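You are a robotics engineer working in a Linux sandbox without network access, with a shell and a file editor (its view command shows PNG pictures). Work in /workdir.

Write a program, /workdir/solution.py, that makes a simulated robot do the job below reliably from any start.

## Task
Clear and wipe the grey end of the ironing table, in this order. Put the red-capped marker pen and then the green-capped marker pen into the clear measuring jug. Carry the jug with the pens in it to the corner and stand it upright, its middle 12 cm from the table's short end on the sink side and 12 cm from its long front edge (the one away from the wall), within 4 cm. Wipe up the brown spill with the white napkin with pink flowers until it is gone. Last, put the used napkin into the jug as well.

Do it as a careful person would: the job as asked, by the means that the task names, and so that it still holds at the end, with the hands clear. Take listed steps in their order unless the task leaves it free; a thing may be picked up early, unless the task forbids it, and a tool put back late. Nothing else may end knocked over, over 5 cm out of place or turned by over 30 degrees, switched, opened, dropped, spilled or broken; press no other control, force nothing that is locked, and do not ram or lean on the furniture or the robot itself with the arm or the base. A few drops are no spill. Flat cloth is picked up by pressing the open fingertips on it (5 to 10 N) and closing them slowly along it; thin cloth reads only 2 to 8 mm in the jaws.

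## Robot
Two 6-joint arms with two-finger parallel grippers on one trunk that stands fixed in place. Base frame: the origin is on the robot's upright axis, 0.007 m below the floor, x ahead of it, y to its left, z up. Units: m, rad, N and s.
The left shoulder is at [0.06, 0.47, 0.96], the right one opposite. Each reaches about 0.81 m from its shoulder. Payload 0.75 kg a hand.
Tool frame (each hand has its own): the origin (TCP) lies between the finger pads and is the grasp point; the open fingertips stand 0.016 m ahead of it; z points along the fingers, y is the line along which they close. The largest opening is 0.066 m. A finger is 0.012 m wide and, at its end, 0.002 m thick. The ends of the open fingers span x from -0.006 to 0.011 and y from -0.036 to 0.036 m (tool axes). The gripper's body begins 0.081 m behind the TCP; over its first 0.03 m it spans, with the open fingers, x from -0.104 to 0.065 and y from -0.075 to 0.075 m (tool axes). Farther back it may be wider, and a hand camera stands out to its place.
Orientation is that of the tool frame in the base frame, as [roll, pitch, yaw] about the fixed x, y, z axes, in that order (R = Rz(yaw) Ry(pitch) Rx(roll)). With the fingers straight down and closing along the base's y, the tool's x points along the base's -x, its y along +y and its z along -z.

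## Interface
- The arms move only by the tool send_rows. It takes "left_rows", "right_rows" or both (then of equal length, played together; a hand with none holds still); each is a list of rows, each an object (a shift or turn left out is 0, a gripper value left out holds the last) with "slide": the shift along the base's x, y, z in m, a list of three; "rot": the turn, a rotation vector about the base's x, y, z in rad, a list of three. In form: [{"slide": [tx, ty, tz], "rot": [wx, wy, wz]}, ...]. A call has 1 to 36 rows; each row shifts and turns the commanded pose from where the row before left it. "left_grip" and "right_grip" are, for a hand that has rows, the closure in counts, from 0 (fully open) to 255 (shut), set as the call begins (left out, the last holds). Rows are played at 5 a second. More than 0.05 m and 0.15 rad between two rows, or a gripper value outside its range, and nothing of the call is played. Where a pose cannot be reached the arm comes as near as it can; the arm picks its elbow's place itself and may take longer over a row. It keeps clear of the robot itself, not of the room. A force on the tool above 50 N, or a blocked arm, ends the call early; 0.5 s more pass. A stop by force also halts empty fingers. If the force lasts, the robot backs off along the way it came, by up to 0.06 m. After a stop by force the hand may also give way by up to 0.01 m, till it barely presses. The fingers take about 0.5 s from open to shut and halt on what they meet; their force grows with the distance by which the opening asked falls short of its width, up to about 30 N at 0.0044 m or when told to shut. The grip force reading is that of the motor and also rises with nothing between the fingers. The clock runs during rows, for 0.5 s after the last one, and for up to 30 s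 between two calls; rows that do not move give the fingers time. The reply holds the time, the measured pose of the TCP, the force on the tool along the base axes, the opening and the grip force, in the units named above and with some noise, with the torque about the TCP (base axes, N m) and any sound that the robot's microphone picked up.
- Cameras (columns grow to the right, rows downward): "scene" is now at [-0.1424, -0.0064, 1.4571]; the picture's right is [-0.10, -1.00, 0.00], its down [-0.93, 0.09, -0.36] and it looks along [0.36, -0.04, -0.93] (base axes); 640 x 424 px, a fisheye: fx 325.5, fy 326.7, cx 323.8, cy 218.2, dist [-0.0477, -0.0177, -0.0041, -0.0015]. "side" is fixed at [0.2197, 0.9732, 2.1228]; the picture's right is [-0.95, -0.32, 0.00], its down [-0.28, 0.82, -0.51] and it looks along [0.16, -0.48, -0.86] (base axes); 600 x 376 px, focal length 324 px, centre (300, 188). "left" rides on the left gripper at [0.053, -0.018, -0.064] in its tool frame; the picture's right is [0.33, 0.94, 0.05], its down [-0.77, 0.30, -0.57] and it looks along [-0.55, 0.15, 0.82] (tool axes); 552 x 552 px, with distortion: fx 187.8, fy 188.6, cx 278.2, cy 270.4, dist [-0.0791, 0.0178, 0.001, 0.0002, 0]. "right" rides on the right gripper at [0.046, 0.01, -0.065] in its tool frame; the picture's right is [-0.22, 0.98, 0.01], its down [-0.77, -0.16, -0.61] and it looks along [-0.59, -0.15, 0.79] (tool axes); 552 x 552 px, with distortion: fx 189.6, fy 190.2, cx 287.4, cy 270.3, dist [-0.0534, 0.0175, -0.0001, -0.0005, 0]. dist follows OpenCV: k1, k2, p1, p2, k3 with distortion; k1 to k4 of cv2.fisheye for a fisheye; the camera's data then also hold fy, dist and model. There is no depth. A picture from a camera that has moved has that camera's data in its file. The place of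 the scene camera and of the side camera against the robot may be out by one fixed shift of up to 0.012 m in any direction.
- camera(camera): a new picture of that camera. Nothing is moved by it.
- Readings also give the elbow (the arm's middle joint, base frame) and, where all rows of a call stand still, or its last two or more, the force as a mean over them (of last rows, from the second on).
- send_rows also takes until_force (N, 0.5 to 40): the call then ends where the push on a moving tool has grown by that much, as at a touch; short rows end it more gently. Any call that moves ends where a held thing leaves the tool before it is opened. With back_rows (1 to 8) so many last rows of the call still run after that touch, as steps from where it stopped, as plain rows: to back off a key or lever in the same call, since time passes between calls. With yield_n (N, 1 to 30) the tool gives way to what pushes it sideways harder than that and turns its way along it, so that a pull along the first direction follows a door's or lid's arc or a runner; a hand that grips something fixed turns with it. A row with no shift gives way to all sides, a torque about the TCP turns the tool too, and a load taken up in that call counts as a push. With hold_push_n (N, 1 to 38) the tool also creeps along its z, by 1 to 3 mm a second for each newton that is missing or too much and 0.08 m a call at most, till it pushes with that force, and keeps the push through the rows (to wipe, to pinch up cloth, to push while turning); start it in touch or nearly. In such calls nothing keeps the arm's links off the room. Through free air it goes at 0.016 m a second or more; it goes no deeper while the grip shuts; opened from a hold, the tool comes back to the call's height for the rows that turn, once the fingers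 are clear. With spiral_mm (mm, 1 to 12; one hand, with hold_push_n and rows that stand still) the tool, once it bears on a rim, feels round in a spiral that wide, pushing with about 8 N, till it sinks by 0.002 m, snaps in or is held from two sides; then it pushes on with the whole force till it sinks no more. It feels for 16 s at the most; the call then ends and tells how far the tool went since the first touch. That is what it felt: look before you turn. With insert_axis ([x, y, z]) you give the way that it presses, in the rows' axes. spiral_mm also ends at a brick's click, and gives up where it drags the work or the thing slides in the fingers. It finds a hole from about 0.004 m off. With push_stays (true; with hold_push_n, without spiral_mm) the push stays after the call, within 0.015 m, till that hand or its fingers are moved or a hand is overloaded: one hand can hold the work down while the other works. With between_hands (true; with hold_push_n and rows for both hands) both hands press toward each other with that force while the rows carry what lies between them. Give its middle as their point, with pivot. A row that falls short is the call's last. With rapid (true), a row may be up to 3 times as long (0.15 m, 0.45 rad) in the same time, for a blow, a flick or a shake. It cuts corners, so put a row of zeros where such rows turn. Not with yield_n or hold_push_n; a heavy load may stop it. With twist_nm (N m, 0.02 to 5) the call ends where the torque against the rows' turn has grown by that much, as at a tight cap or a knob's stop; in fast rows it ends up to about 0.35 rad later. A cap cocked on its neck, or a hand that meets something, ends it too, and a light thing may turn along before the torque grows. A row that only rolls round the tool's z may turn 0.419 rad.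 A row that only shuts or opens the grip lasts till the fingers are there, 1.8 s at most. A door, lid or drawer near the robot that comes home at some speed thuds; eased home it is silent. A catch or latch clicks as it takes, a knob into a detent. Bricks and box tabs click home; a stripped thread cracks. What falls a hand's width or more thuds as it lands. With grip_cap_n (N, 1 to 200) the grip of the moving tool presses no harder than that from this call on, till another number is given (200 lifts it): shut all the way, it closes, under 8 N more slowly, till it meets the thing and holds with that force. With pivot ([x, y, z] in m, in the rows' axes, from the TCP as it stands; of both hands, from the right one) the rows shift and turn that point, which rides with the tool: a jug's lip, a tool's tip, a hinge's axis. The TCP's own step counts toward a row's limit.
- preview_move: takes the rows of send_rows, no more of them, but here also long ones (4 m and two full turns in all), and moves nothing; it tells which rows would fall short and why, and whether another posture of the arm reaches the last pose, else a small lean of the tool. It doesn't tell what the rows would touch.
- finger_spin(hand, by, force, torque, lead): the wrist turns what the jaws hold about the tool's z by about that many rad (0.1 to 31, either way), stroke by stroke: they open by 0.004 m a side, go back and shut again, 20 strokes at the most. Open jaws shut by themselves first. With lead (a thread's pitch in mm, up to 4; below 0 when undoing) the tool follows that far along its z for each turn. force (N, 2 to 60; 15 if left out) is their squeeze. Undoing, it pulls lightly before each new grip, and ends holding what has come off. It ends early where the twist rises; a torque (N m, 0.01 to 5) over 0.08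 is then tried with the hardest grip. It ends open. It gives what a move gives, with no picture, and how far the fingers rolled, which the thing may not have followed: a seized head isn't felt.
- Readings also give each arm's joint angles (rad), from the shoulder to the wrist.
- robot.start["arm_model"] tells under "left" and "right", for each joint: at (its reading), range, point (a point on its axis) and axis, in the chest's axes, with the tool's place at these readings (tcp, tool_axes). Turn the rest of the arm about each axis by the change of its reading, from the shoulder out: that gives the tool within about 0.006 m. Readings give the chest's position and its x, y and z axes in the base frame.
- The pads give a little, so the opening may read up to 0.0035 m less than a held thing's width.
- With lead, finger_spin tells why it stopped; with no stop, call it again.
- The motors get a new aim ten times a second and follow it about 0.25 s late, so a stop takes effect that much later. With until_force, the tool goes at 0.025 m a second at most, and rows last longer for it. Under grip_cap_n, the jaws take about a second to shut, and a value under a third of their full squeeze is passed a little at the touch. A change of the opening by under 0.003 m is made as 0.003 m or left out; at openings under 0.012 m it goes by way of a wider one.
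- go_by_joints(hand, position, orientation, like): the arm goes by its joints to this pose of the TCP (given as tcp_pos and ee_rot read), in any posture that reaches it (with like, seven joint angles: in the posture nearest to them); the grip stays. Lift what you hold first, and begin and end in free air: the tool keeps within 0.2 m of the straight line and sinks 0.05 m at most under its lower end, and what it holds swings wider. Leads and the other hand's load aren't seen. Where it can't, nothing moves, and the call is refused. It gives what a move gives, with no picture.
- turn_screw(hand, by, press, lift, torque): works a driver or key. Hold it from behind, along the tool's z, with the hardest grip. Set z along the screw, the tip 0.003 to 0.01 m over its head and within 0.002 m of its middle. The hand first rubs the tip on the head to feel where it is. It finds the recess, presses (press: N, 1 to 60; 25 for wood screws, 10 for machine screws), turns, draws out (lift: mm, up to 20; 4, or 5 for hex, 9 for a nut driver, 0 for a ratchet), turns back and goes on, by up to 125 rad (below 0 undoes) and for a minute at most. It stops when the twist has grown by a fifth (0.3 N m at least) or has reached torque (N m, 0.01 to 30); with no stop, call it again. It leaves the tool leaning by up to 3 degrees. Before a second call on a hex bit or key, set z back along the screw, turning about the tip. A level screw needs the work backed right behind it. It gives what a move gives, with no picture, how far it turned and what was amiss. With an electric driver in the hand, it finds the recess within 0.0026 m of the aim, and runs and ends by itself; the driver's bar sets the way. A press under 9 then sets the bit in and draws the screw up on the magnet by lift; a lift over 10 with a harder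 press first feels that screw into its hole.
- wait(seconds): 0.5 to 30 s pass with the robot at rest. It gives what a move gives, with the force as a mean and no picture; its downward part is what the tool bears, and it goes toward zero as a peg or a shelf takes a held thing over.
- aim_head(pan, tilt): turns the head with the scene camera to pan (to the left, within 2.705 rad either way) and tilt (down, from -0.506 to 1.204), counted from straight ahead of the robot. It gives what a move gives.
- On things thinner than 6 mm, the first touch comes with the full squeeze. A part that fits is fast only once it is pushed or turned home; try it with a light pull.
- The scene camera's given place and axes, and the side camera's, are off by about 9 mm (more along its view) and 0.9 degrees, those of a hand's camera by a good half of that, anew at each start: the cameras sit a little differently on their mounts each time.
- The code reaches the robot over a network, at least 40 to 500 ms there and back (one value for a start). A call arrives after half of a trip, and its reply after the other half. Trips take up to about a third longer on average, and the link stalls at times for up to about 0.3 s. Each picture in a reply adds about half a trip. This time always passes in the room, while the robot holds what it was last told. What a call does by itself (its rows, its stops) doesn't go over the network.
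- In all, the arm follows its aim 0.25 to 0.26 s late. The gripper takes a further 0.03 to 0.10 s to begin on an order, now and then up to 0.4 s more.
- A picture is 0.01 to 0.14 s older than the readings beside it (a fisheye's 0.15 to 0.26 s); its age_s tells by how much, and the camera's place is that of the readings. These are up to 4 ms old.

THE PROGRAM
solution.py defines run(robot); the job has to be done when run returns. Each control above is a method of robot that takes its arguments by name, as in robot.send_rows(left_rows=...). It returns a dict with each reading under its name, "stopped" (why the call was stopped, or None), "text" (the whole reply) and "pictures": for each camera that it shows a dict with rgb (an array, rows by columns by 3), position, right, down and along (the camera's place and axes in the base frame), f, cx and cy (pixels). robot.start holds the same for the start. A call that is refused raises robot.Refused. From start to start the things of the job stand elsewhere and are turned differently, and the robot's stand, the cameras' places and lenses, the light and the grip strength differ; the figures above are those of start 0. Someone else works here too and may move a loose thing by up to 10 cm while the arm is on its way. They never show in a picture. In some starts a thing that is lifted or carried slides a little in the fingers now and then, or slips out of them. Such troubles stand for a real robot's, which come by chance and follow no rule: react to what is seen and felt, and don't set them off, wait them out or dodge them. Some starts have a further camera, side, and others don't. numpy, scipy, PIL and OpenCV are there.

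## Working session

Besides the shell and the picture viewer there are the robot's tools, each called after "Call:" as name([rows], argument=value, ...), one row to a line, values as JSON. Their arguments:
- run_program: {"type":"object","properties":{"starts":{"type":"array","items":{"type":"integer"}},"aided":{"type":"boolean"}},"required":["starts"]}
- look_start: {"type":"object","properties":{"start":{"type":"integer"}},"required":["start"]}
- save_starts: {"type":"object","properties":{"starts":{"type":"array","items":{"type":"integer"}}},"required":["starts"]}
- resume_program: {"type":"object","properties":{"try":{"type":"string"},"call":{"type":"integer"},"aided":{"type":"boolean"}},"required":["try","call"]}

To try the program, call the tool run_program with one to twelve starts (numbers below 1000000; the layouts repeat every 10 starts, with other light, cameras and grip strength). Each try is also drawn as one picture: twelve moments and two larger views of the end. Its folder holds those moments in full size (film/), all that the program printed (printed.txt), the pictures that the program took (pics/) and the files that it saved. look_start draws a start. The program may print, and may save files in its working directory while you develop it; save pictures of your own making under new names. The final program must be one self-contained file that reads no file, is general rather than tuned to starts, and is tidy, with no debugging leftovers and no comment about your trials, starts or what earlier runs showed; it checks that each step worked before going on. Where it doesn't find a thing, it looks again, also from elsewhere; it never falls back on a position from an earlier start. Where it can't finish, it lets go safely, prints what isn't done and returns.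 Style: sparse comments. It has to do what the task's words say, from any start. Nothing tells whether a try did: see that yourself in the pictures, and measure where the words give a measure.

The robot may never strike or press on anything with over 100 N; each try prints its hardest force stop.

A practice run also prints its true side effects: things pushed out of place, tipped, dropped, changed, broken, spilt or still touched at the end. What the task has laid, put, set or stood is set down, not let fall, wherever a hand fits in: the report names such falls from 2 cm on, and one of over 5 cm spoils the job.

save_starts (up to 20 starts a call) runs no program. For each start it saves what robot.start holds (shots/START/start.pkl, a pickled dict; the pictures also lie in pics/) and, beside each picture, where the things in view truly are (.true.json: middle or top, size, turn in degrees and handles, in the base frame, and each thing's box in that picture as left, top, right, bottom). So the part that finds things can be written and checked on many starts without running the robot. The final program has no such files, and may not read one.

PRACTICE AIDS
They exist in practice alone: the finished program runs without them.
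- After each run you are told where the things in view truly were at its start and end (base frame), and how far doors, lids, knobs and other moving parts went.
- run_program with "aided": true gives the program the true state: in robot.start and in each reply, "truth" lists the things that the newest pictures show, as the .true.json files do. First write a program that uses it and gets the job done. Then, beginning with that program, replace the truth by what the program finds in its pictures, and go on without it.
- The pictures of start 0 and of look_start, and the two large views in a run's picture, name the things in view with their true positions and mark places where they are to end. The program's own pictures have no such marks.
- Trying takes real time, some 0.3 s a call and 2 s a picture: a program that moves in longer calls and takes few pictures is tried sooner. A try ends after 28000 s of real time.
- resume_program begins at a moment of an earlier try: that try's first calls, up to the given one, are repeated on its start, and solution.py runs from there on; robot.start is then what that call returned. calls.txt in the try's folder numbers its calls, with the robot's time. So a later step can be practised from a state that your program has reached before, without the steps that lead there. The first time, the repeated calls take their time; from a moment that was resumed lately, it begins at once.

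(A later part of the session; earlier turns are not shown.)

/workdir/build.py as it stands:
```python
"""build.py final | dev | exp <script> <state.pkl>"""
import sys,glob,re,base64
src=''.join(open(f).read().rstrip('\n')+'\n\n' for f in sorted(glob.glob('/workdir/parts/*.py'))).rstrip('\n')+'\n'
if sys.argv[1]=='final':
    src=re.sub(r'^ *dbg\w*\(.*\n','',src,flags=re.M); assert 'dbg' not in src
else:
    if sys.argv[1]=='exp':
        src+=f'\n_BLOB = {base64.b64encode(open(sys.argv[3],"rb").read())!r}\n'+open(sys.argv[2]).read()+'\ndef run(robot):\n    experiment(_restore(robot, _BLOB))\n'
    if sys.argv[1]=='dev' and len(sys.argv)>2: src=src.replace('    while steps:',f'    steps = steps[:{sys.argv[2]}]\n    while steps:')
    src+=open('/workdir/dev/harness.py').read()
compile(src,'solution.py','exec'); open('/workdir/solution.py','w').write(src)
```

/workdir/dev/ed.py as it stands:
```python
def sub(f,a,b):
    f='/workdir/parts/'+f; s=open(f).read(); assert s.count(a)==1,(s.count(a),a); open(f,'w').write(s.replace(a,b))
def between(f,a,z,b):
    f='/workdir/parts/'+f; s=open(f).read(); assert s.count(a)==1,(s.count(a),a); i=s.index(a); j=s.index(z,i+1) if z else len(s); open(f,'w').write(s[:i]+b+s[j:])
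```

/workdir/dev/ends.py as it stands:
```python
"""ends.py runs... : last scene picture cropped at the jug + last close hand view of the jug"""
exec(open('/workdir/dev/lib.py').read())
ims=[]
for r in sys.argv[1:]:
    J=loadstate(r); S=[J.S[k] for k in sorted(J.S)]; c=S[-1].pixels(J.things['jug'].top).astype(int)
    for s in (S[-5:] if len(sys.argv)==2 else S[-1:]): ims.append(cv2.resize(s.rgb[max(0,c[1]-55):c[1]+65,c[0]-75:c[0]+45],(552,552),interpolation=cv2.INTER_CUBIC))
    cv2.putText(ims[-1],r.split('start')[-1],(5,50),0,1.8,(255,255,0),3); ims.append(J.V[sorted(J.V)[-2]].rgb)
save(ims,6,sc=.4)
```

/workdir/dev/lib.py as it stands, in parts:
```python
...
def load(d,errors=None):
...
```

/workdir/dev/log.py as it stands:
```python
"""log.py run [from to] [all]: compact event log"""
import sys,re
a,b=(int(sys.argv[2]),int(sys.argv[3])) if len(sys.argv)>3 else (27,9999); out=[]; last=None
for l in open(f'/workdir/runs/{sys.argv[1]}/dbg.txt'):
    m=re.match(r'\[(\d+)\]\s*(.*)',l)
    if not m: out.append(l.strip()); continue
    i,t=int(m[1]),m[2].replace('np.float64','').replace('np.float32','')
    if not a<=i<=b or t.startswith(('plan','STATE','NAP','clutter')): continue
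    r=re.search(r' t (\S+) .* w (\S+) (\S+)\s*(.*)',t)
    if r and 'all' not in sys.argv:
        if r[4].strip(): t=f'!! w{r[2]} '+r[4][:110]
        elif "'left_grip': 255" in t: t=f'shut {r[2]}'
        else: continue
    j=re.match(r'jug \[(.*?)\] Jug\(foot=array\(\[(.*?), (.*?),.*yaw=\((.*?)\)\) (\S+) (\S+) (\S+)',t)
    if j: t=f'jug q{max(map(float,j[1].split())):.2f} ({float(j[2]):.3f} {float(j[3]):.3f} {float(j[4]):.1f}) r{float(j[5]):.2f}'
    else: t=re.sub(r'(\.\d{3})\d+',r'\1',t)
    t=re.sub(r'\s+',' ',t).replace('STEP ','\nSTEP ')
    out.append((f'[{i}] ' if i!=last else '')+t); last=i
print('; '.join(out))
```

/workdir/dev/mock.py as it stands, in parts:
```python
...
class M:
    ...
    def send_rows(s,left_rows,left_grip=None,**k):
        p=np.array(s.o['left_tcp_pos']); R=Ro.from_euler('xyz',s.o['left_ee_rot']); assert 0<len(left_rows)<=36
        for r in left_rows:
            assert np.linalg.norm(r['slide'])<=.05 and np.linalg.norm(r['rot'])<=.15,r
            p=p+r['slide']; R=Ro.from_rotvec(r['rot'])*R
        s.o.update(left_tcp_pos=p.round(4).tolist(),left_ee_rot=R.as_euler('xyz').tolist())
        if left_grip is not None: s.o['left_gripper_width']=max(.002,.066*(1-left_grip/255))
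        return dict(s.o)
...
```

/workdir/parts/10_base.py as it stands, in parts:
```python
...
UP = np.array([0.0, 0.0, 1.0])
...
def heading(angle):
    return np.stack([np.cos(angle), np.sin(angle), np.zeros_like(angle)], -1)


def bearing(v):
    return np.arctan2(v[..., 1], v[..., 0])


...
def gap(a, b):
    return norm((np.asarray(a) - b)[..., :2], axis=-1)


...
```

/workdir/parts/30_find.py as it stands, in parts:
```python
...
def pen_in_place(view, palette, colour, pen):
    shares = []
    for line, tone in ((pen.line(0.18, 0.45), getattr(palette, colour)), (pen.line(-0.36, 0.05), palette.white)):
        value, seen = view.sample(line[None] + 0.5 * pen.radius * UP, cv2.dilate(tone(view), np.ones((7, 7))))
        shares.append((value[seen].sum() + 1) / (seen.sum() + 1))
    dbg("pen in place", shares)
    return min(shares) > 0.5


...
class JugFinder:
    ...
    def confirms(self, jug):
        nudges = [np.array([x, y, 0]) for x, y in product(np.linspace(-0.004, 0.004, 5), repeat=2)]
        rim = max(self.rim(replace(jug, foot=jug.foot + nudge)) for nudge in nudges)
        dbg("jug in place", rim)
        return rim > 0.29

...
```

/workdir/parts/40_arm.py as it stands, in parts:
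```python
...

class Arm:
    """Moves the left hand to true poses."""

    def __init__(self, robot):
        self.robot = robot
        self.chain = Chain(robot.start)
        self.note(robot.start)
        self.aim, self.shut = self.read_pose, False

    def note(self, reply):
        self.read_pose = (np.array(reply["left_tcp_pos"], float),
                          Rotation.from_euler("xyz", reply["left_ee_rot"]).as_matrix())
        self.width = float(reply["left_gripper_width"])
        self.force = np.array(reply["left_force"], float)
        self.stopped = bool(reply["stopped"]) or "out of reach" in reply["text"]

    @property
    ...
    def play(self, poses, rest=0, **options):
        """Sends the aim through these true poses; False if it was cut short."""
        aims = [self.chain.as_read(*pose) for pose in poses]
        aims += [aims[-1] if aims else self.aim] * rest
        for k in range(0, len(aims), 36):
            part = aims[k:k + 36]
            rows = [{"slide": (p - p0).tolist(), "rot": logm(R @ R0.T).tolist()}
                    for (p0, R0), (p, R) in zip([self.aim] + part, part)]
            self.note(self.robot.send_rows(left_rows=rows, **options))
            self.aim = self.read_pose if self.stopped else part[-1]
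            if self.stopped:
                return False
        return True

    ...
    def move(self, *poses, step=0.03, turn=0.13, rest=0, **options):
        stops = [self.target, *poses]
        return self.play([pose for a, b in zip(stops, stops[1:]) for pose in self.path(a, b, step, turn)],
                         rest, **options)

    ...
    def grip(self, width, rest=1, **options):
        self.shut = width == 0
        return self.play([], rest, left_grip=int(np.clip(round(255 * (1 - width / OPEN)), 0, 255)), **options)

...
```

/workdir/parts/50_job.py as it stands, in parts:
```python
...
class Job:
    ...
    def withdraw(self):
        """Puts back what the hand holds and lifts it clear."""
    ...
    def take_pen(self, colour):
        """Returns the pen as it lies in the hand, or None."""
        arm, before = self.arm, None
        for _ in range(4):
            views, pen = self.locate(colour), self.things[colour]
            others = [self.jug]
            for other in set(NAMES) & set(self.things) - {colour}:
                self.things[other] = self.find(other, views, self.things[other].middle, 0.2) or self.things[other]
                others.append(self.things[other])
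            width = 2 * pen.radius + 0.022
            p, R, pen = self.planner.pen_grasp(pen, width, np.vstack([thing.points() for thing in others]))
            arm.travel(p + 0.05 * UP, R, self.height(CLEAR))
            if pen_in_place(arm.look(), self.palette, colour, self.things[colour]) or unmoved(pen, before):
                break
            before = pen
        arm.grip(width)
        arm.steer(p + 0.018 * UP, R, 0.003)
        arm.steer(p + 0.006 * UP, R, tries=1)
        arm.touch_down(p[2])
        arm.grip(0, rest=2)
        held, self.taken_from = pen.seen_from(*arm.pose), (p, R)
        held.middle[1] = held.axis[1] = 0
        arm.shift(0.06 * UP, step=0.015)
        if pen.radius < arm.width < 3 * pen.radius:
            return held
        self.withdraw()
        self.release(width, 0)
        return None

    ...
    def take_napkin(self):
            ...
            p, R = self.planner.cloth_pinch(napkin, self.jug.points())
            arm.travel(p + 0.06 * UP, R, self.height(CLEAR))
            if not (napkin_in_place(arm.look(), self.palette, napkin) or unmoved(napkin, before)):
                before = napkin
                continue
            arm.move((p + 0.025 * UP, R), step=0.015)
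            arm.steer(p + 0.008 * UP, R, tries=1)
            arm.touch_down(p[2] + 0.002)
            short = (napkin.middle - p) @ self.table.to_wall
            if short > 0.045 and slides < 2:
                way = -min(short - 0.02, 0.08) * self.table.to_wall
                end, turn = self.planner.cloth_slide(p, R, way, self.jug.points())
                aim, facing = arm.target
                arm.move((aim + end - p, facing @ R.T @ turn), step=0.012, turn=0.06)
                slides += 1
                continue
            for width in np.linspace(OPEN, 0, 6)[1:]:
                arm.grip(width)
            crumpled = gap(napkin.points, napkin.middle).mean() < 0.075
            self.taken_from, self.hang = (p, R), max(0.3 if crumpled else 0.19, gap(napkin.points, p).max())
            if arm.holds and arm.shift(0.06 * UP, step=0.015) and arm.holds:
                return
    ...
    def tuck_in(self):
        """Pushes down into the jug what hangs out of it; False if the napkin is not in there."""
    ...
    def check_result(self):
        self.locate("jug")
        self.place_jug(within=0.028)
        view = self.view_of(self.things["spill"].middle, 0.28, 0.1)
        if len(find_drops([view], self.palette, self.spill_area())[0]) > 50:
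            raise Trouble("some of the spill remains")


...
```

```bash
cd /workdir && cat > dev/lag.py <<'E'
exec(open('/workdir/dev/lib.py').read())
log=pickle.load(open(f'runs/{sys.argv[1]}/log.pkl','rb')); a,b=int(sys.argv[2]),int(sys.argv[3])
p=pickle.load(open(sys.argv[4],'rb'))[3][0] if len(sys.argv)>4 else np.array(log[0][-1]['left_tcp_pos'])
for i,(n,k,o) in enumerate(log):
    if n!='send_rows': continue
    d=np.sum([r['slide'] for r in k['left_rows']],0); p=p+d; m=np.array(o['left_tcp_pos'])
    if a<=i<=b: print(i,len(k['left_rows']),(d*1e3).round(),'z',m[2],'lag',((m-p)*1e3).round(),'F',np.round(o['left_force']),k.get('left_grip',''),'STOP' if o['stopped'] else '')
    if o['stopped'] or 'out of reach' in o['text']: p=m
E
OMP_NUM_THREADS=1 python dev/lag.py 014_start3 14 52 runs/013_start3/state191.pkl; grep -E '^\[19\]' runs/014_start3/dbg.txt | cut -c100-600
```

```text
14 1 [-0.  0. -4.] z 0.8426 lag [-4.  1. -3.] F [0. 1. 6.]  
15 1 [-0.  0. -4.] z 0.8423 lag [-4.  1.  1.] F [-20. -13.   9.]  
16 1 [-0.  0. -4.] z 0.8421 lag [-3.  2.  5.] F [-21. -15.  10.]  
17 1 [-0.  0. -4.] z 0.8419 lag [-2.  2.  9.] F [-17. -12.  12.]  
18 1 [0. 0. 0.] z 0.8418 lag [-0.  2.  9.] F [ 7.  5. 10.] 51 
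19 1 [0. 0. 0.] z 0.8418 lag [1. 0. 9.] F [4. 1. 2.] 102 STOP
20 1 [0. 0. 0.] z 0.842 lag [ 1. -1.  0.] F [-4. -3.  0.] 153 
21 1 [0. 0. 0.] z 0.8424 lag [ 1. -0.  1.] F [3. 2. 1.] 204 STOP
22 1 [0. 0. 0.] z 0.8427 lag [0. 0. 0.] F [15. 11.  1.] 255 
23 5 [ 0. -1. 60.] z 0.8776 lag [ -2.  -1. -25.] F [-1.  0. -9.]  
24 16 [-200. -143.  280.] z 1.1814 lag [11.  9. -1.] F [ -6.  -3. -12.]  
26 7 [-140.  -46.   -2.] z 1.1919 lag [ 8.  7. 12.] F [11.  9. 12.]  
29 3 [37. 31.  1.] z 1.1938 lag [ 3.  3. 13.] F [-13. -10. -16.]  
31 17 [  69. -117.  114.] z 1.307 lag [11.  5. 12.] F [10.  4. 14.]  
32 36 [ 39.  16. -85.] z 1.2232 lag [ 3.  2. 14.] F [-12.  -6. -15.]  
33 36 [-29.  26. -89.] z 1.1302 lag [ 7.  4. 10.] F [13.  7. 10.]  
34 24 [-11. -41. -61.] z 1.0706 lag [ 5.  4. 11.] F [13.  6.  6.]  
35 8 [  0.  -1. -92.] z 0.9879 lag [ 4.  0. 21.] F [4. 1. 7.]  
36 5 [ -4.  -0. -46.] z 0.9431 lag [ 5. -0. 22.] F [4. 0. 8.]  
37 3 [0. 0. 0.] z 0.9421 lag [ 3. -0. 21.] F [4. 0. 6.] 185 
38 9 [ -0.  -1. 120.] z 1.0444 lag [3. 2. 4.] F [-2.  0. -9.]  
39 1 [0. 0. 0.] z 1.0459 lag [3. 2. 5.] F [ 3.  2. -5.] 0 
41 5 [-25.  48.  79.] z 1.1242 lag [5. 4. 4.] F [ -1.  -2. -10.]  
43 5 [ 48. -39.  -4.] z 1.1307 lag [ 2.  2. 15.] F [-20.  -7. -16.]  
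45 5 [-16. -62.  -6.] z 1.1199 lag [ 7.  2. 10.] F [18.  1. 10.]  
47 6 [-32.  49. -44.] z 1.0844 lag [ 3.  1. 19.] F [4. 0. 8.]  
48 1 [0. 0. 0.] z 1.0835 lag [ 3.  1. 18.] F [1. 0. 4.] 232 
49 4 [  0.  -0. -45.] z 1.0408 lag [ 3.  1. 20.] F [4. 2. 8.]  
50 5 [ -3.  -1. -39.] z 1.0019 lag [ 4.  2. 21.] F [4. 1. 8.]  
51 1 [  0.   0. -10.] z 0.9927 lag [ 4.  2. 21.] F [4. 2. 7.]  
2 1.4 stopped in row 1 (left hand): the held thing left the tool; the commanded pose is now the measured one ['stopped in row 1 (left hand): the held thing left the tool; the commanded pose is now the measured one']
```

```bash
cd /workdir && cat > dev/lag2.py <<'E'
exec(open('/workdir/dev/lib.py').read())
for r in sys.argv[1:]:
    log=pickle.load(open(f'runs/{r}/log.pkl','rb')); p=np.array(log[0][-1]['left_tcp_pos']); out=[]
    for i,(n,k,o) in enumerate(log):
        if n!='send_rows': continue
        s=np.array([r['slide'] for r in k['left_rows']]); d=s.sum(0); p=p+d; m=np.array(o['left_tcp_pos']); e=s[-4:].sum(0)
        if e[2]<-.025 and norm(e[:2])<.012: out.append(f'{i}:{(m-p)[2]*1e3:.0f}')
        if o['stopped'] or 'out of reach' in o['text']: out.append(f'STOP{i}({(m-p)[2]*1e3:.0f})'); p=m
    print(r,*out)
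E
OMP_NUM_THREADS=1 python dev/lag2.py 013_start2 013_start3 013_start7 012_start9;  OMP_NUM_THREADS=1 python dev/lag.py 013_start2 172 193; OMP_NUM_THREADS=1 python dev/lag.py 013_start3 136 146
```

```text
013_start2 31:2 34:1 STOP41(-287) 54:8 57:7 66:-16 83:4 86:1 95:-17 107:-3 112:-15 116:-3 154:2 170:3 STOP178(7) 206:18 207:20
013_start3 31:0 34:0 43:-11 60:2 63:2 72:-12 85:-10 89:-3 130:-3 147:-13 148:2 175:-3
013_start7 31:3 34:1 STOP43(-108) 56:7 66:7 69:7 77:7 79:7 93:5 96:4 106:6 108:6 109:6 118:7 122:7 126:7 158:3 160:1 176:7 177:8 201:9 202:10
012_start9 31:2 34:3 STOP41(-96) 58:6 61:5 70:-13 87:4 90:3 STOP96(-21) 105:7 108:6 117:-8 133:-4 175:6 188:11 204:10 220:10 235:9 STOP248(149) 254:1
172 1 [ 0. -0. -4.] z 0.8411 lag [3. 1. 2.] F [7. 5. 5.]  
173 1 [ 0. -0. -4.] z 0.8383 lag [3. 2. 4.] F [6. 5. 6.]  
174 1 [ 0. -0. -4.] z 0.8378 lag [4. 2. 7.] F [10.  8.  9.]  
175 1 [0. 0. 0.] z 0.8378 lag [4. 2. 7.] F [-2. -3.  6.] 51 
176 1 [0. 0. 0.] z 0.8378 lag [4. 2. 7.] F [-3. -3.  7.] 102 
177 1 [0. 0. 0.] z 0.8378 lag [4. 2. 7.] F [-2. -2.  7.] 153 
178 1 [0. 0. 0.] z 0.838 lag [6. 0. 7.] F [2. 2. 1.] 204 STOP
179 1 [0. 0. 0.] z 0.8381 lag [ 0. -0.  0.] F [-10.  -8.   0.] 255 
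180 5 [-1.  0. 60.] z 0.8735 lag [ -2.  -2. -25.] F [-3. -3. -8.]  
181 15 [-166. -137.  278.] z 1.1731 lag [ 9.  9. -3.] F [ -5.  -2. -12.]  
183 8 [-144.   48.   -1.] z 1.1781 lag [ 8. 10.  3.] F [12. 18. 16.]  
185 17 [ 101.  100. -148.] z 1.0441 lag [ 2.  3. 16.] F [2. 6. 8.]  
186 10 [  20.   43. -186.] z 0.8517 lag [ 1. -0. 10.] F [-13. -29.   1.]  
187 1 [ 0. -0. -4.] z 0.8505 lag [ 1.  2. 13.] F [ -6. -10.   4.]  
188 1 [ 0. -0. -4.] z 0.8453 lag [ 1.  2. 12.] F [ 5. 11.  4.]  
189 1 [ 0. -0. -4.] z 0.8443 lag [ 1.  3. 15.] F [3. 6. 5.]  
190 36 [ 23. -48.   0.] z 0.8399 lag [ 2. -2. 10.] F [-12. -23.   1.]  
191 16 [ -6. -17.  -0.] z 0.8411 lag [ 1. -3. 11.] F [-10. -20.   1.]  
193 19 [-58. -70. 346.] z 1.1752 lag [ 7. 11. -1.] F [ 4.  6. -1.]  
136 1 [-0.  0. -4.] z 0.8416 lag [-3.  2.  9.] F [-12.  -8.  10.]  
137 1 [0. 0. 0.] z 0.8416 lag [-2.  3.  9.] F [-4. -4.  9.] 51 
138 1 [0. 0. 0.] z 0.8416 lag [-1.  2.  9.] F [-15. -10.   9.] 102 
139 1 [0. 0. 0.] z 0.8416 lag [-1.  2.  9.] F [-11.  -7.   9.] 153 
140 1 [0. 0. 0.] z 0.8416 lag [-1.  2.  9.] F [-11.  -8.  10.] 204 
141 1 [0. 0. 0.] z 0.8417 lag [-1.  2.  9.] F [-11.  -9.   9.] 255 
142 5 [ 0. -1. 60.] z 0.8517 lag [-10.  -3. -41.] F [-5. -3. -8.]  
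143 17 [-201. -134.  290.] z 1.1645 lag [  4.   6. -18.] F [ 5.  4. -4.]  
145 10 [-133.   37.   -1.] z 1.1726 lag [ 2.  6. -9.] F [12. 13. 14.]  
```

```bash
cd /workdir && cat > dev/lag3.py <<'E'
exec(open('/workdir/dev/lib.py').read())
for s in range(10):
    log=pickle.load(open(f'runs/013_start{s}/log.pkl','rb')); p=np.array(log[0][-1]['left_tcp_pos']); D=[]; seg=0; st=[]; r0=gap(p,[.06,.47,0])
    for i,(n,k,o) in enumerate(log):
        if n!='send_rows': continue
        p=p+np.sum([r['slide'] for r in k['left_rows']],0); m=np.array(o['left_tcp_pos']); r=gap(m,[.06,.47,0]); F=np.array(o['left_force']); u=heading(bearing(m-[.06,.47,0]))
        if o['stopped'] or 'out of reach' in o['text']: p=m; seg+=1; st.append((i,round(r,2),F[2])); continue
        if abs(o['left_joint angles'][4])<.4 and (o['left_gripper_width']>.015 or seg): D.append((seg,r,F[2],F@u*(m[2]-.96),(m-p)[2]*1e3))
    D=np.array(D); A=np.c_[D[:,1]**2,D[:,1]**2*D[:,2],D[:,1]*D[:,3],np.eye(seg+1)[D[:,0].astype(int)]]
    c=np.linalg.lstsq(A,D[:,4],rcond=None)[0]; print(s,round(r0,2),c.round(1),'rms %.1f'%np.std(A@c-D[:,4]),[tuple(map(float,x)) for x in st])
E
OMP_NUM_THREADS=1 python dev/lag3.py
```

```text
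0 0.29 [ 23.3   1.9  -2.7 -14.2] rms 6.3 []
1 0.29 [ 4.2  2.9 -2.5 -5.1] rms 4.8 []
2 0.28 [-24.6   3.8 -10.1  -1.9   1.5  14.6] rms 5.4 [(41.0, 0.45, -1.5), (178.0, 0.7, 1.3)]
3 0.26 [-14.3   4.5  -8.5  -3.8] rms 5.5 []
4 0.21 [-29.3   4.9  -7.5   0.9   7.3] rms 4.7 [(41.0, 0.45, 0.3)]
5 0.26 [  7.    2.3  -1.5 -11. ] rms 7.5 []
6 0.27 [-1.6  2.9 -1.5 -9.8] rms 7.8 []
7 0.29 [-13.2   4.   -3.4   0.8   1.4] rms 5.6 [(43.0, 0.42, 0.2)]
8 0.28 [ 2.4  3.3 -3.4 -7.3] rms 4.9 []
9 0.26 [-26.2   4.6 -11.1  -2.1] rms 5.8 []
```

```bash
cd /workdir && sed -i "s/if abs(o\['left_joint angles'\]\[4\])<.4 and (o\['left_gripper_width'\]>.015 or seg)/if len(k['left_rows'])>3 and norm(np.sum([x['slide'] for x in k['left_rows'][-4:]],0)[:2])<.012 and abs(np.sum([x['slide'] for x in k['left_rows'][-4:]],0)[2])>.03 and abs(o['left_joint angles'][4])<.5/; s/D\[:,1\]\*\*2\*D\[:,2\],D\[:,1\]\*D\[:,3\]/D[:,1]**2*np.sign(D[:,2]),np.sign(D[:,2])/" dev/lag3.py && OMP_NUM_THREADS=1 python dev/lag3.py
```

```text
0 0.29 [-31.6  23.7   5.1  -4.2] rms 2.2 []
1 0.29 [-47.6  30.9   4.6   1.5] rms 2.1 []
2 0.28 [-115.3  -35.5   15.7   -0.    21.7   31.7] rms 4.4 [(41.0, 0.45, -1.5), (178.0, 0.7, 1.3)]
3 0.26 [-36.   52.2  -6.6  -5.2] rms 4.3 []
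4 0.21 [-51.3  26.9   4.9  -0.    8.7] rms 0.9 [(41.0, 0.45, 0.3)]
5 0.26 [-30.2  26.4   5.3  -5.3] rms 3.6 []
6 0.27 [-34.2  33.9  -0.3  -2.6] rms 6.1 []
7 0.29 [-33.4  15.2   8.    0.    3. ] rms 1.1 [(43.0, 0.42, 0.2)]
8 0.28 [-40.2  23.3   5.5  -0.9] rms 0.9 []
9 0.26 [-110.8  -25.5    9.1   10.4] rms 3.8 []
```

```bash
cd /workdir && cat > /tmp/e.py <<'E'
exec(open('/workdir/dev/ed.py').read())
A='40_arm.py'
sub(A,'''        self.force = np.array(reply["left_force"], float)
        self.stopped = bool(reply["stopped"]) or "out of reach" in reply["text"]
''','')
between(A,"            self.note(self.robot.send_rows","        return True",'''            reply = self.robot.send_rows(left_rows=rows, **options)
            self.note(reply)
            if reply["stopped"] or "out of reach" in reply["text"]:
                # After a stop the robot aims so that the sagging arm rests where it is.
                p, R = self.read_pose
                self.aim = p + bool(reply["stopped"]) * SAG * gap(p, self.chain.shoulder)**2 * UP, R
                return False
            self.aim = part[-1]
''')
sub(A,"class Arm:","SAG = 0.04\n\n\nclass Arm:")
J='50_job.py'
sub(J,"""                aim, facing = arm.target
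                arm.move((aim + end""","""                arm.move((aim + end""")
sub(J,"""            short = (napkin.middle - p)""","""            aim, facing = arm.target
            short = (napkin.middle - p)""")
sub(J,"""                arm.grip(width)
            crumpled""","""                if not arm.grip(width):
                    arm.move((aim, facing), step=0.012)
            crumpled""")
E
python /tmp/e.py; grep -n "\.force\|\.stopped" parts/*; cat > dev/e4.py <<'E'
def experiment(job):
    print(job.tuck_in()); job.check_result(); job.withdraw()
E
python - <<'E'
import pickle,numpy as np
s=list(pickle.load(open('/workdir/runs/013_start4/state193.pkl','rb'))); s[3]=(s[3][0]+[0,0,.008],s[3][1]); pickle.dump(tuple(s),open('/tmp/s.pkl','wb'))
E
python build.py exp dev/e4.py /tmp/s.pkl
```

```text
(no output)
```

Call:
resume_program(try="013_start4", call=193, aided=true)

```text
start 4: the program ran to its end; ended at 389 s after 36 calls; force stops 0; side effects: none; picture: runs/015_start4/film.png
truly, at the start (base frame, m): marker pen middle [0.454, 0.637, 0.772], turned -37.0 degrees; measuring jug middle [0.259, 0.897, 0.834], turned -44.0 degrees; marker pen middle [0.516, 0.707, 0.772], turned 127.0 degrees; grey table corner top [0.321, 0.743, 0.764], turned -44.0 degrees; flowered napkin middle [0.603, 0.905, 0.764], its own corners [[0.403, 0.892, 0.764], [0.6, 0.718, 0.765], [0.785, 0.914, 0.764], [0.587, 1.088, 0.764]], 100% lying open
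truly, at the end (base frame, m): marker pen middle [0.414, 0.652, 0.826], turned -93.0 degrees; measuring jug middle [0.398, 0.646, 0.834], turned -52.0 degrees; marker pen middle [0.39, 0.666, 0.818], turned 134.0 degrees; grey table corner top [0.321, 0.743, 0.764], turned -44.0 degrees; flowered napkin middle [0.39, 0.654, 0.838], its own corners [[0.412, 0.697, 0.772], [0.357, 0.603, 0.932], [0.442, 0.651, 0.877], [0.424, 0.667, 0.819]], 16% lying open; folded teal batik headscarf middle [0.441, 1.126, 0.876], its own corners [[0.286, 1.112, 0.877], [0.291, 1.109, 0.879], [0.294, 1.111, 0.88], [0.296, 1.118, 0.881]], 27% lying open; folded brown cloth middle [0.433, 1.13, 0.87], its own corners [[0.265, 1.112, 0.87], [0.271, 1.109, 0.872], [0.274, 1.112, 0.874], [0.276, 1.119, 0.875]], 27% lying open; folded blue jersey middle [0.399, 1.134, 0.847]; folded white shirt middle [0.401, 1.141, 0.809]; folded beige trousers middle [0.406, 1.129, 0.777]
truly, parts that move: left brass key turns from -60 (shut) to 60 (open) degrees: -60 at the start, -60 to -60 on the way, -60 at the end; right brass key turns from -60 (shut) to 60 (open) degrees: -60 at the start, -60 to -60 on the way, -60 at the end
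True
```

```bash
cd /workdir && python dev/log.py 015_start4 0 999; for s in 0 1 2 3 4 5 6 7 8 9; do echo "== $s"; python dev/log.py 013_start$s 0 999 | sed -n '1,/STEP wiping/p' | sed '$d' | sed -E 's/STEP [a-z ]+;//; s/CAL ([0-9]+) [^;]*;/CAL \1;/g; s/\[[0-9]+\] //g; s/pen (red|green) ([0-9.]+) [^;]*;/\1 \2;/g; s/(pen grasp|pen drop|jug carry|goal|napkin spot) [^;]*;//g; s/jug in place/jip/g; s/pen in place/pip/g; s/\([0-9. -]*\) r[0-9.]*//g; s/stopped in row[^;]*;[^;]*;/SLIP;/g' | tr '\n' '|'; echo; done | cut -c1-900
```

```text
[7] jug q0.50 (0.373 0.652 5.5) r0.55; folds 0.783 [38 39 40 41 42 43 44 45 46 47 48 49 50 51 53 54 56 59]; stuffing 0.043 0.666 1.0 0.0 0.0; stuffing 0.043 0.0 0.0 0.0 0.0; [29] jug q0.69 (0.377 0.658 5.4) r0.76; folds 0.635 []; [33] jug q0.68 (0.377 0.659 5.4) r0.76; [35] drops 0 hidden 0.0
== 0
|  CAL 51; CAL 582; table score 0.531; table score 0.540; red 0.995; green 0.967; jug q0.75 ; spill [np.int64(1547)]; | red 0.958; green 0.887;  pip [(0.868), (0.999)]; touch -0.223 6.992; shut 0.017;  jip 0.568; jip 0.600; jug q0.71 ; contents 679 [402 0 277]; | green 0.938;  pip [(1.0), (1.0)]; touch -0.492 8.919; shut 0.017;  jip 0.064; jug q0.54 ;  jug q0.73 ; contents 505 [138 206 161]; |  jip 0.584; shut 0.002; touch -0.638 7.960; jug q0.27 ; jug q0.77 ; jug q0.70 ; contents 2389 [696 450 781];  |
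== 1
|  CAL 80; CAL 822; table score 0.382; table score 0.392; red 0.884; green 0.89; jug q0.84 ; spill [np.int64(1417)]; | red 0.766; green 0.893;  pip [(0.062), (0.062)]; red 0.208; red 0.873; red 0.713; green 0.839;  pip [(0.886), (1.0)]; touch -0.709 8.441; shut 0.015;  jip 0.615; jip 0.655; jug q0.74 ; contents 829 [270 0 559]; | green 0.906;  pip [(0.539), (1.0)]; touch -1.377 9.306; shut 0.019;  jip 0.383; jip 0.454; jug q0.72 ; contents 1714 [ 125 471 1074]; |  jip 0.706; shut 0.002; touch 9.684 15.985; jug q0.23 ; jug q0.75 ; jug q0.67 ; contents 2250 [ 226 636 1093];  |
== 2
|  CAL 151; CAL 589; table score 0.538; table score 0.553; red 1.016; green 1.037; jug q0.75 ; spill [np.int64(1435)]; | red 0.955; green 0.906;  pip [(0.768), (1.0)]; touch 0.598 8.080; shut 0.021;  !! w0.0 SLIP; jug q0.72 ; contents 33 [ 0 0 33]; red 0.95; green 0.919;  pip [(0.789), (1.0)]; touch 0.391 13.783; shut 0.018;  jip 0.409; jip 0.532; jug q0.73 ; contents 539 [330 0 209]; | green 0.926;  pip [(1.0), (1.0)]; touch -0.601 6.404; shut 0.021;  jip 0.581; jip 0.534; jug q0.71 ; contents 2649 [ 426 731 1455]; |  jip 0.636; shut 0.003; touch -0.415 9.122; jug q0.25 ; jug q0.74 ; jug q0.77 ; contents 3220 [ 844 664 1054];  |
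== 3
|  CAL 58; CAL 630; table score 0.364; table score 0.381; red 0.950; green 0.941; jug q0.76 ; spill [np.int64(1131)]; | red 0.608; green 0.924;  pip [(0.579), (1.0)]; touch 3.118 9.262; shut 0.017;  jip 0.488; jip 0.606; jug q0.73 ; contents 1247 [352 0 890]; | green 0.924;  pip [(0.969), (1.0)]; touch 1.403 8.919; shut 0.017;  jip 0.634; jip 0.551; jug q0.68 ; contents 2538 [ 168 350 2008]; |  jip 0.676; shut 0.004; touch 1.814 8.886; jug q0.23 ; jug q0.67 ; jug q0.53 ; contents 3915 [ 328 352 2423];  |
== 4
|  CAL 195; CAL 1192; table score 0.416; table score 0.429; red 0.869; green 0.944; jug q0.88 ; spill [np.int64(1477)]; | red 0.925; green 0.716;  pip [(0.764), (1.0)]; touch -1.585 8.648; shut 0.018; !! w0.0 SLIP; red 0.921; green 0.702;  pip [(0.998), (1.0)]; touch -0.913 8.916; shut 0.018;  jip 0.565; jip 0.613; jug q0.79 ; contents 744 [355 0 387]; | green 0.794;  pip [(1.0), (1.0)]; touch -1.948 9.624; shut 0.018;  jip 0.632; jip 0.586; jug q0.78 ; contents 1792 [388 421 979]; |  jip 0.505; shut 0.002; touch 5.029 15.463; jug q0.21 ; jug q0.70 ; jug q0.73 ; contents 3144 [ 646 648 1133];  |
== 5
|  CAL 104; CAL 849; table score 0.528; table score 0.540; red 0.951; green 0.931; jug q0.79 ; spill [np.int64(1545)]; | red 0.938; green 0.935;  pip [(0.938), (1.0)]; touch -0.964 8.535; shut 0.019;  jip 0.474; jip 0.665; jug q0.72 ; contents 771 [339 0 432]; | green 0.935;  pip [(1.0), (1.0)]; touch -0.690 6.606; shut 0.018;  jip 0.660; jip 0.607; jug q0.71 ; contents 1476 [310 420 742]; |  jip 0.608; shut 0.002; touch -0.285 8.638; jug q0.20 ; jug q0.78 ; jug q0.68 ; contents 2591 [ 474 725 1012];  |
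== 6
|  CAL 53; CAL 485; table score 0.579; table score 0.582; red 0.932; green 0.921; jug q0.77 ; spill [np.int64(1798)]; | red 0.941; green 0.904;  pip [(1.0), (1.0)]; touch 0.186 7.596; shut 0.014;  jip 0.555; jip 0.576; jug q0.70 ; contents 759 [245 0 513]; | green 0.922;  pip [(1.0), (0.935)]; touch -0.958 8.618; shut 0.014;  jip 0.630; jip 0.615; jug q0.64 ; contents 1018 [ 90 104 824]; |  jip 0.801; shut 0.002; touch -0.332 8.013; jug q0.25 ; jug q0.76 ; jug q0.66 ; contents 1730 [146 175 924];  |
== 7
|  CAL 280; CAL 1182; table score 0.402; table score 0.410; red 0.909; green 1.002; jug q0.87 ; spill [np.int64(1870)]; | red 0.952; green 0.953;  pip [(1.0), (0.981)]; touch -0.542 9.351; shut 0.016;  !! w0.0 SLIP; jug q0.76 ; contents 0 [0 0 0]; red 0.950; green 0.955;  pip [(0.062), (0.062)]; red 0.931; red 0.94; green 0.921;  pip [(0.987), (1.0)]; touch 0.044 8.621; shut 0.018;  jip 0.604; jip 0.669; jug q0.74 ; contents 812 [360 0 451]; | green 0.963;  pip [(1.0), (1.0)]; touch -0.649 8.528; shut 0.019;  jip 0.581; jip 0.615; jug q0.72 ; contents 1781 [366 497 903]; |  jip 0.696; shut 0.002; touch 11.239 14.285; jug q0.20 ; jug q0.67 ; jug q0.69 ; contents 2496 [ 511 567 1052];  |
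== 8
|  CAL 79; CAL 737; table score 0.463; table score 0.467; red 0.876; green 0.901; jug q0.85 ; spill [np.int64(1729)]; | red 0.932; green 0.877;  pip [(0.964), (1.0)]; touch -1.020 6.865; shut 0.017;  jip 0.474; jip 0.625; jug q0.77 ; contents 1314 [750 0 564]; | green 0.915;  pip [(1.0), (0.800)]; touch -2.317 7.553; shut 0.014;  jip 0.122; jug q0.67 ;  jug q0.73 ; contents 1410 [508 38 827]; |  jip 0.556; shut 0.002; touch 12.029 14.257; jug q0.27 ; jug q0.82 ; jug q0.77 ; contents 2304 [ 282 24 1412];  |
== 9
|  CAL 85; CAL 727; table score 0.444; table score 0.467; red 0.900; green 0.915; jug q0.86 ; spill [np.int64(1144)]; | red 0.898; green 0.820;  pip [(0.989), (1.0)]; touch 0.680 9.197; shut 0.021;  jip 0.568; jip 0.572; jug q0.63 ; contents 1327 [608 0 717]; | green 0.876;  pip [(1.0), (1.0)]; touch -0.594 6.442; shut 0.021;  jip 0.539; jip 0.591; jug q0.75 ; contents 2690 [ 486 725 1437]; |  jip 0.527; shut 0.004; touch -0.061 8.183; jug q0.29 ; jug q0.77 ; jug q0.78 ; contents 3643 [ 991 645 1393];  |
```

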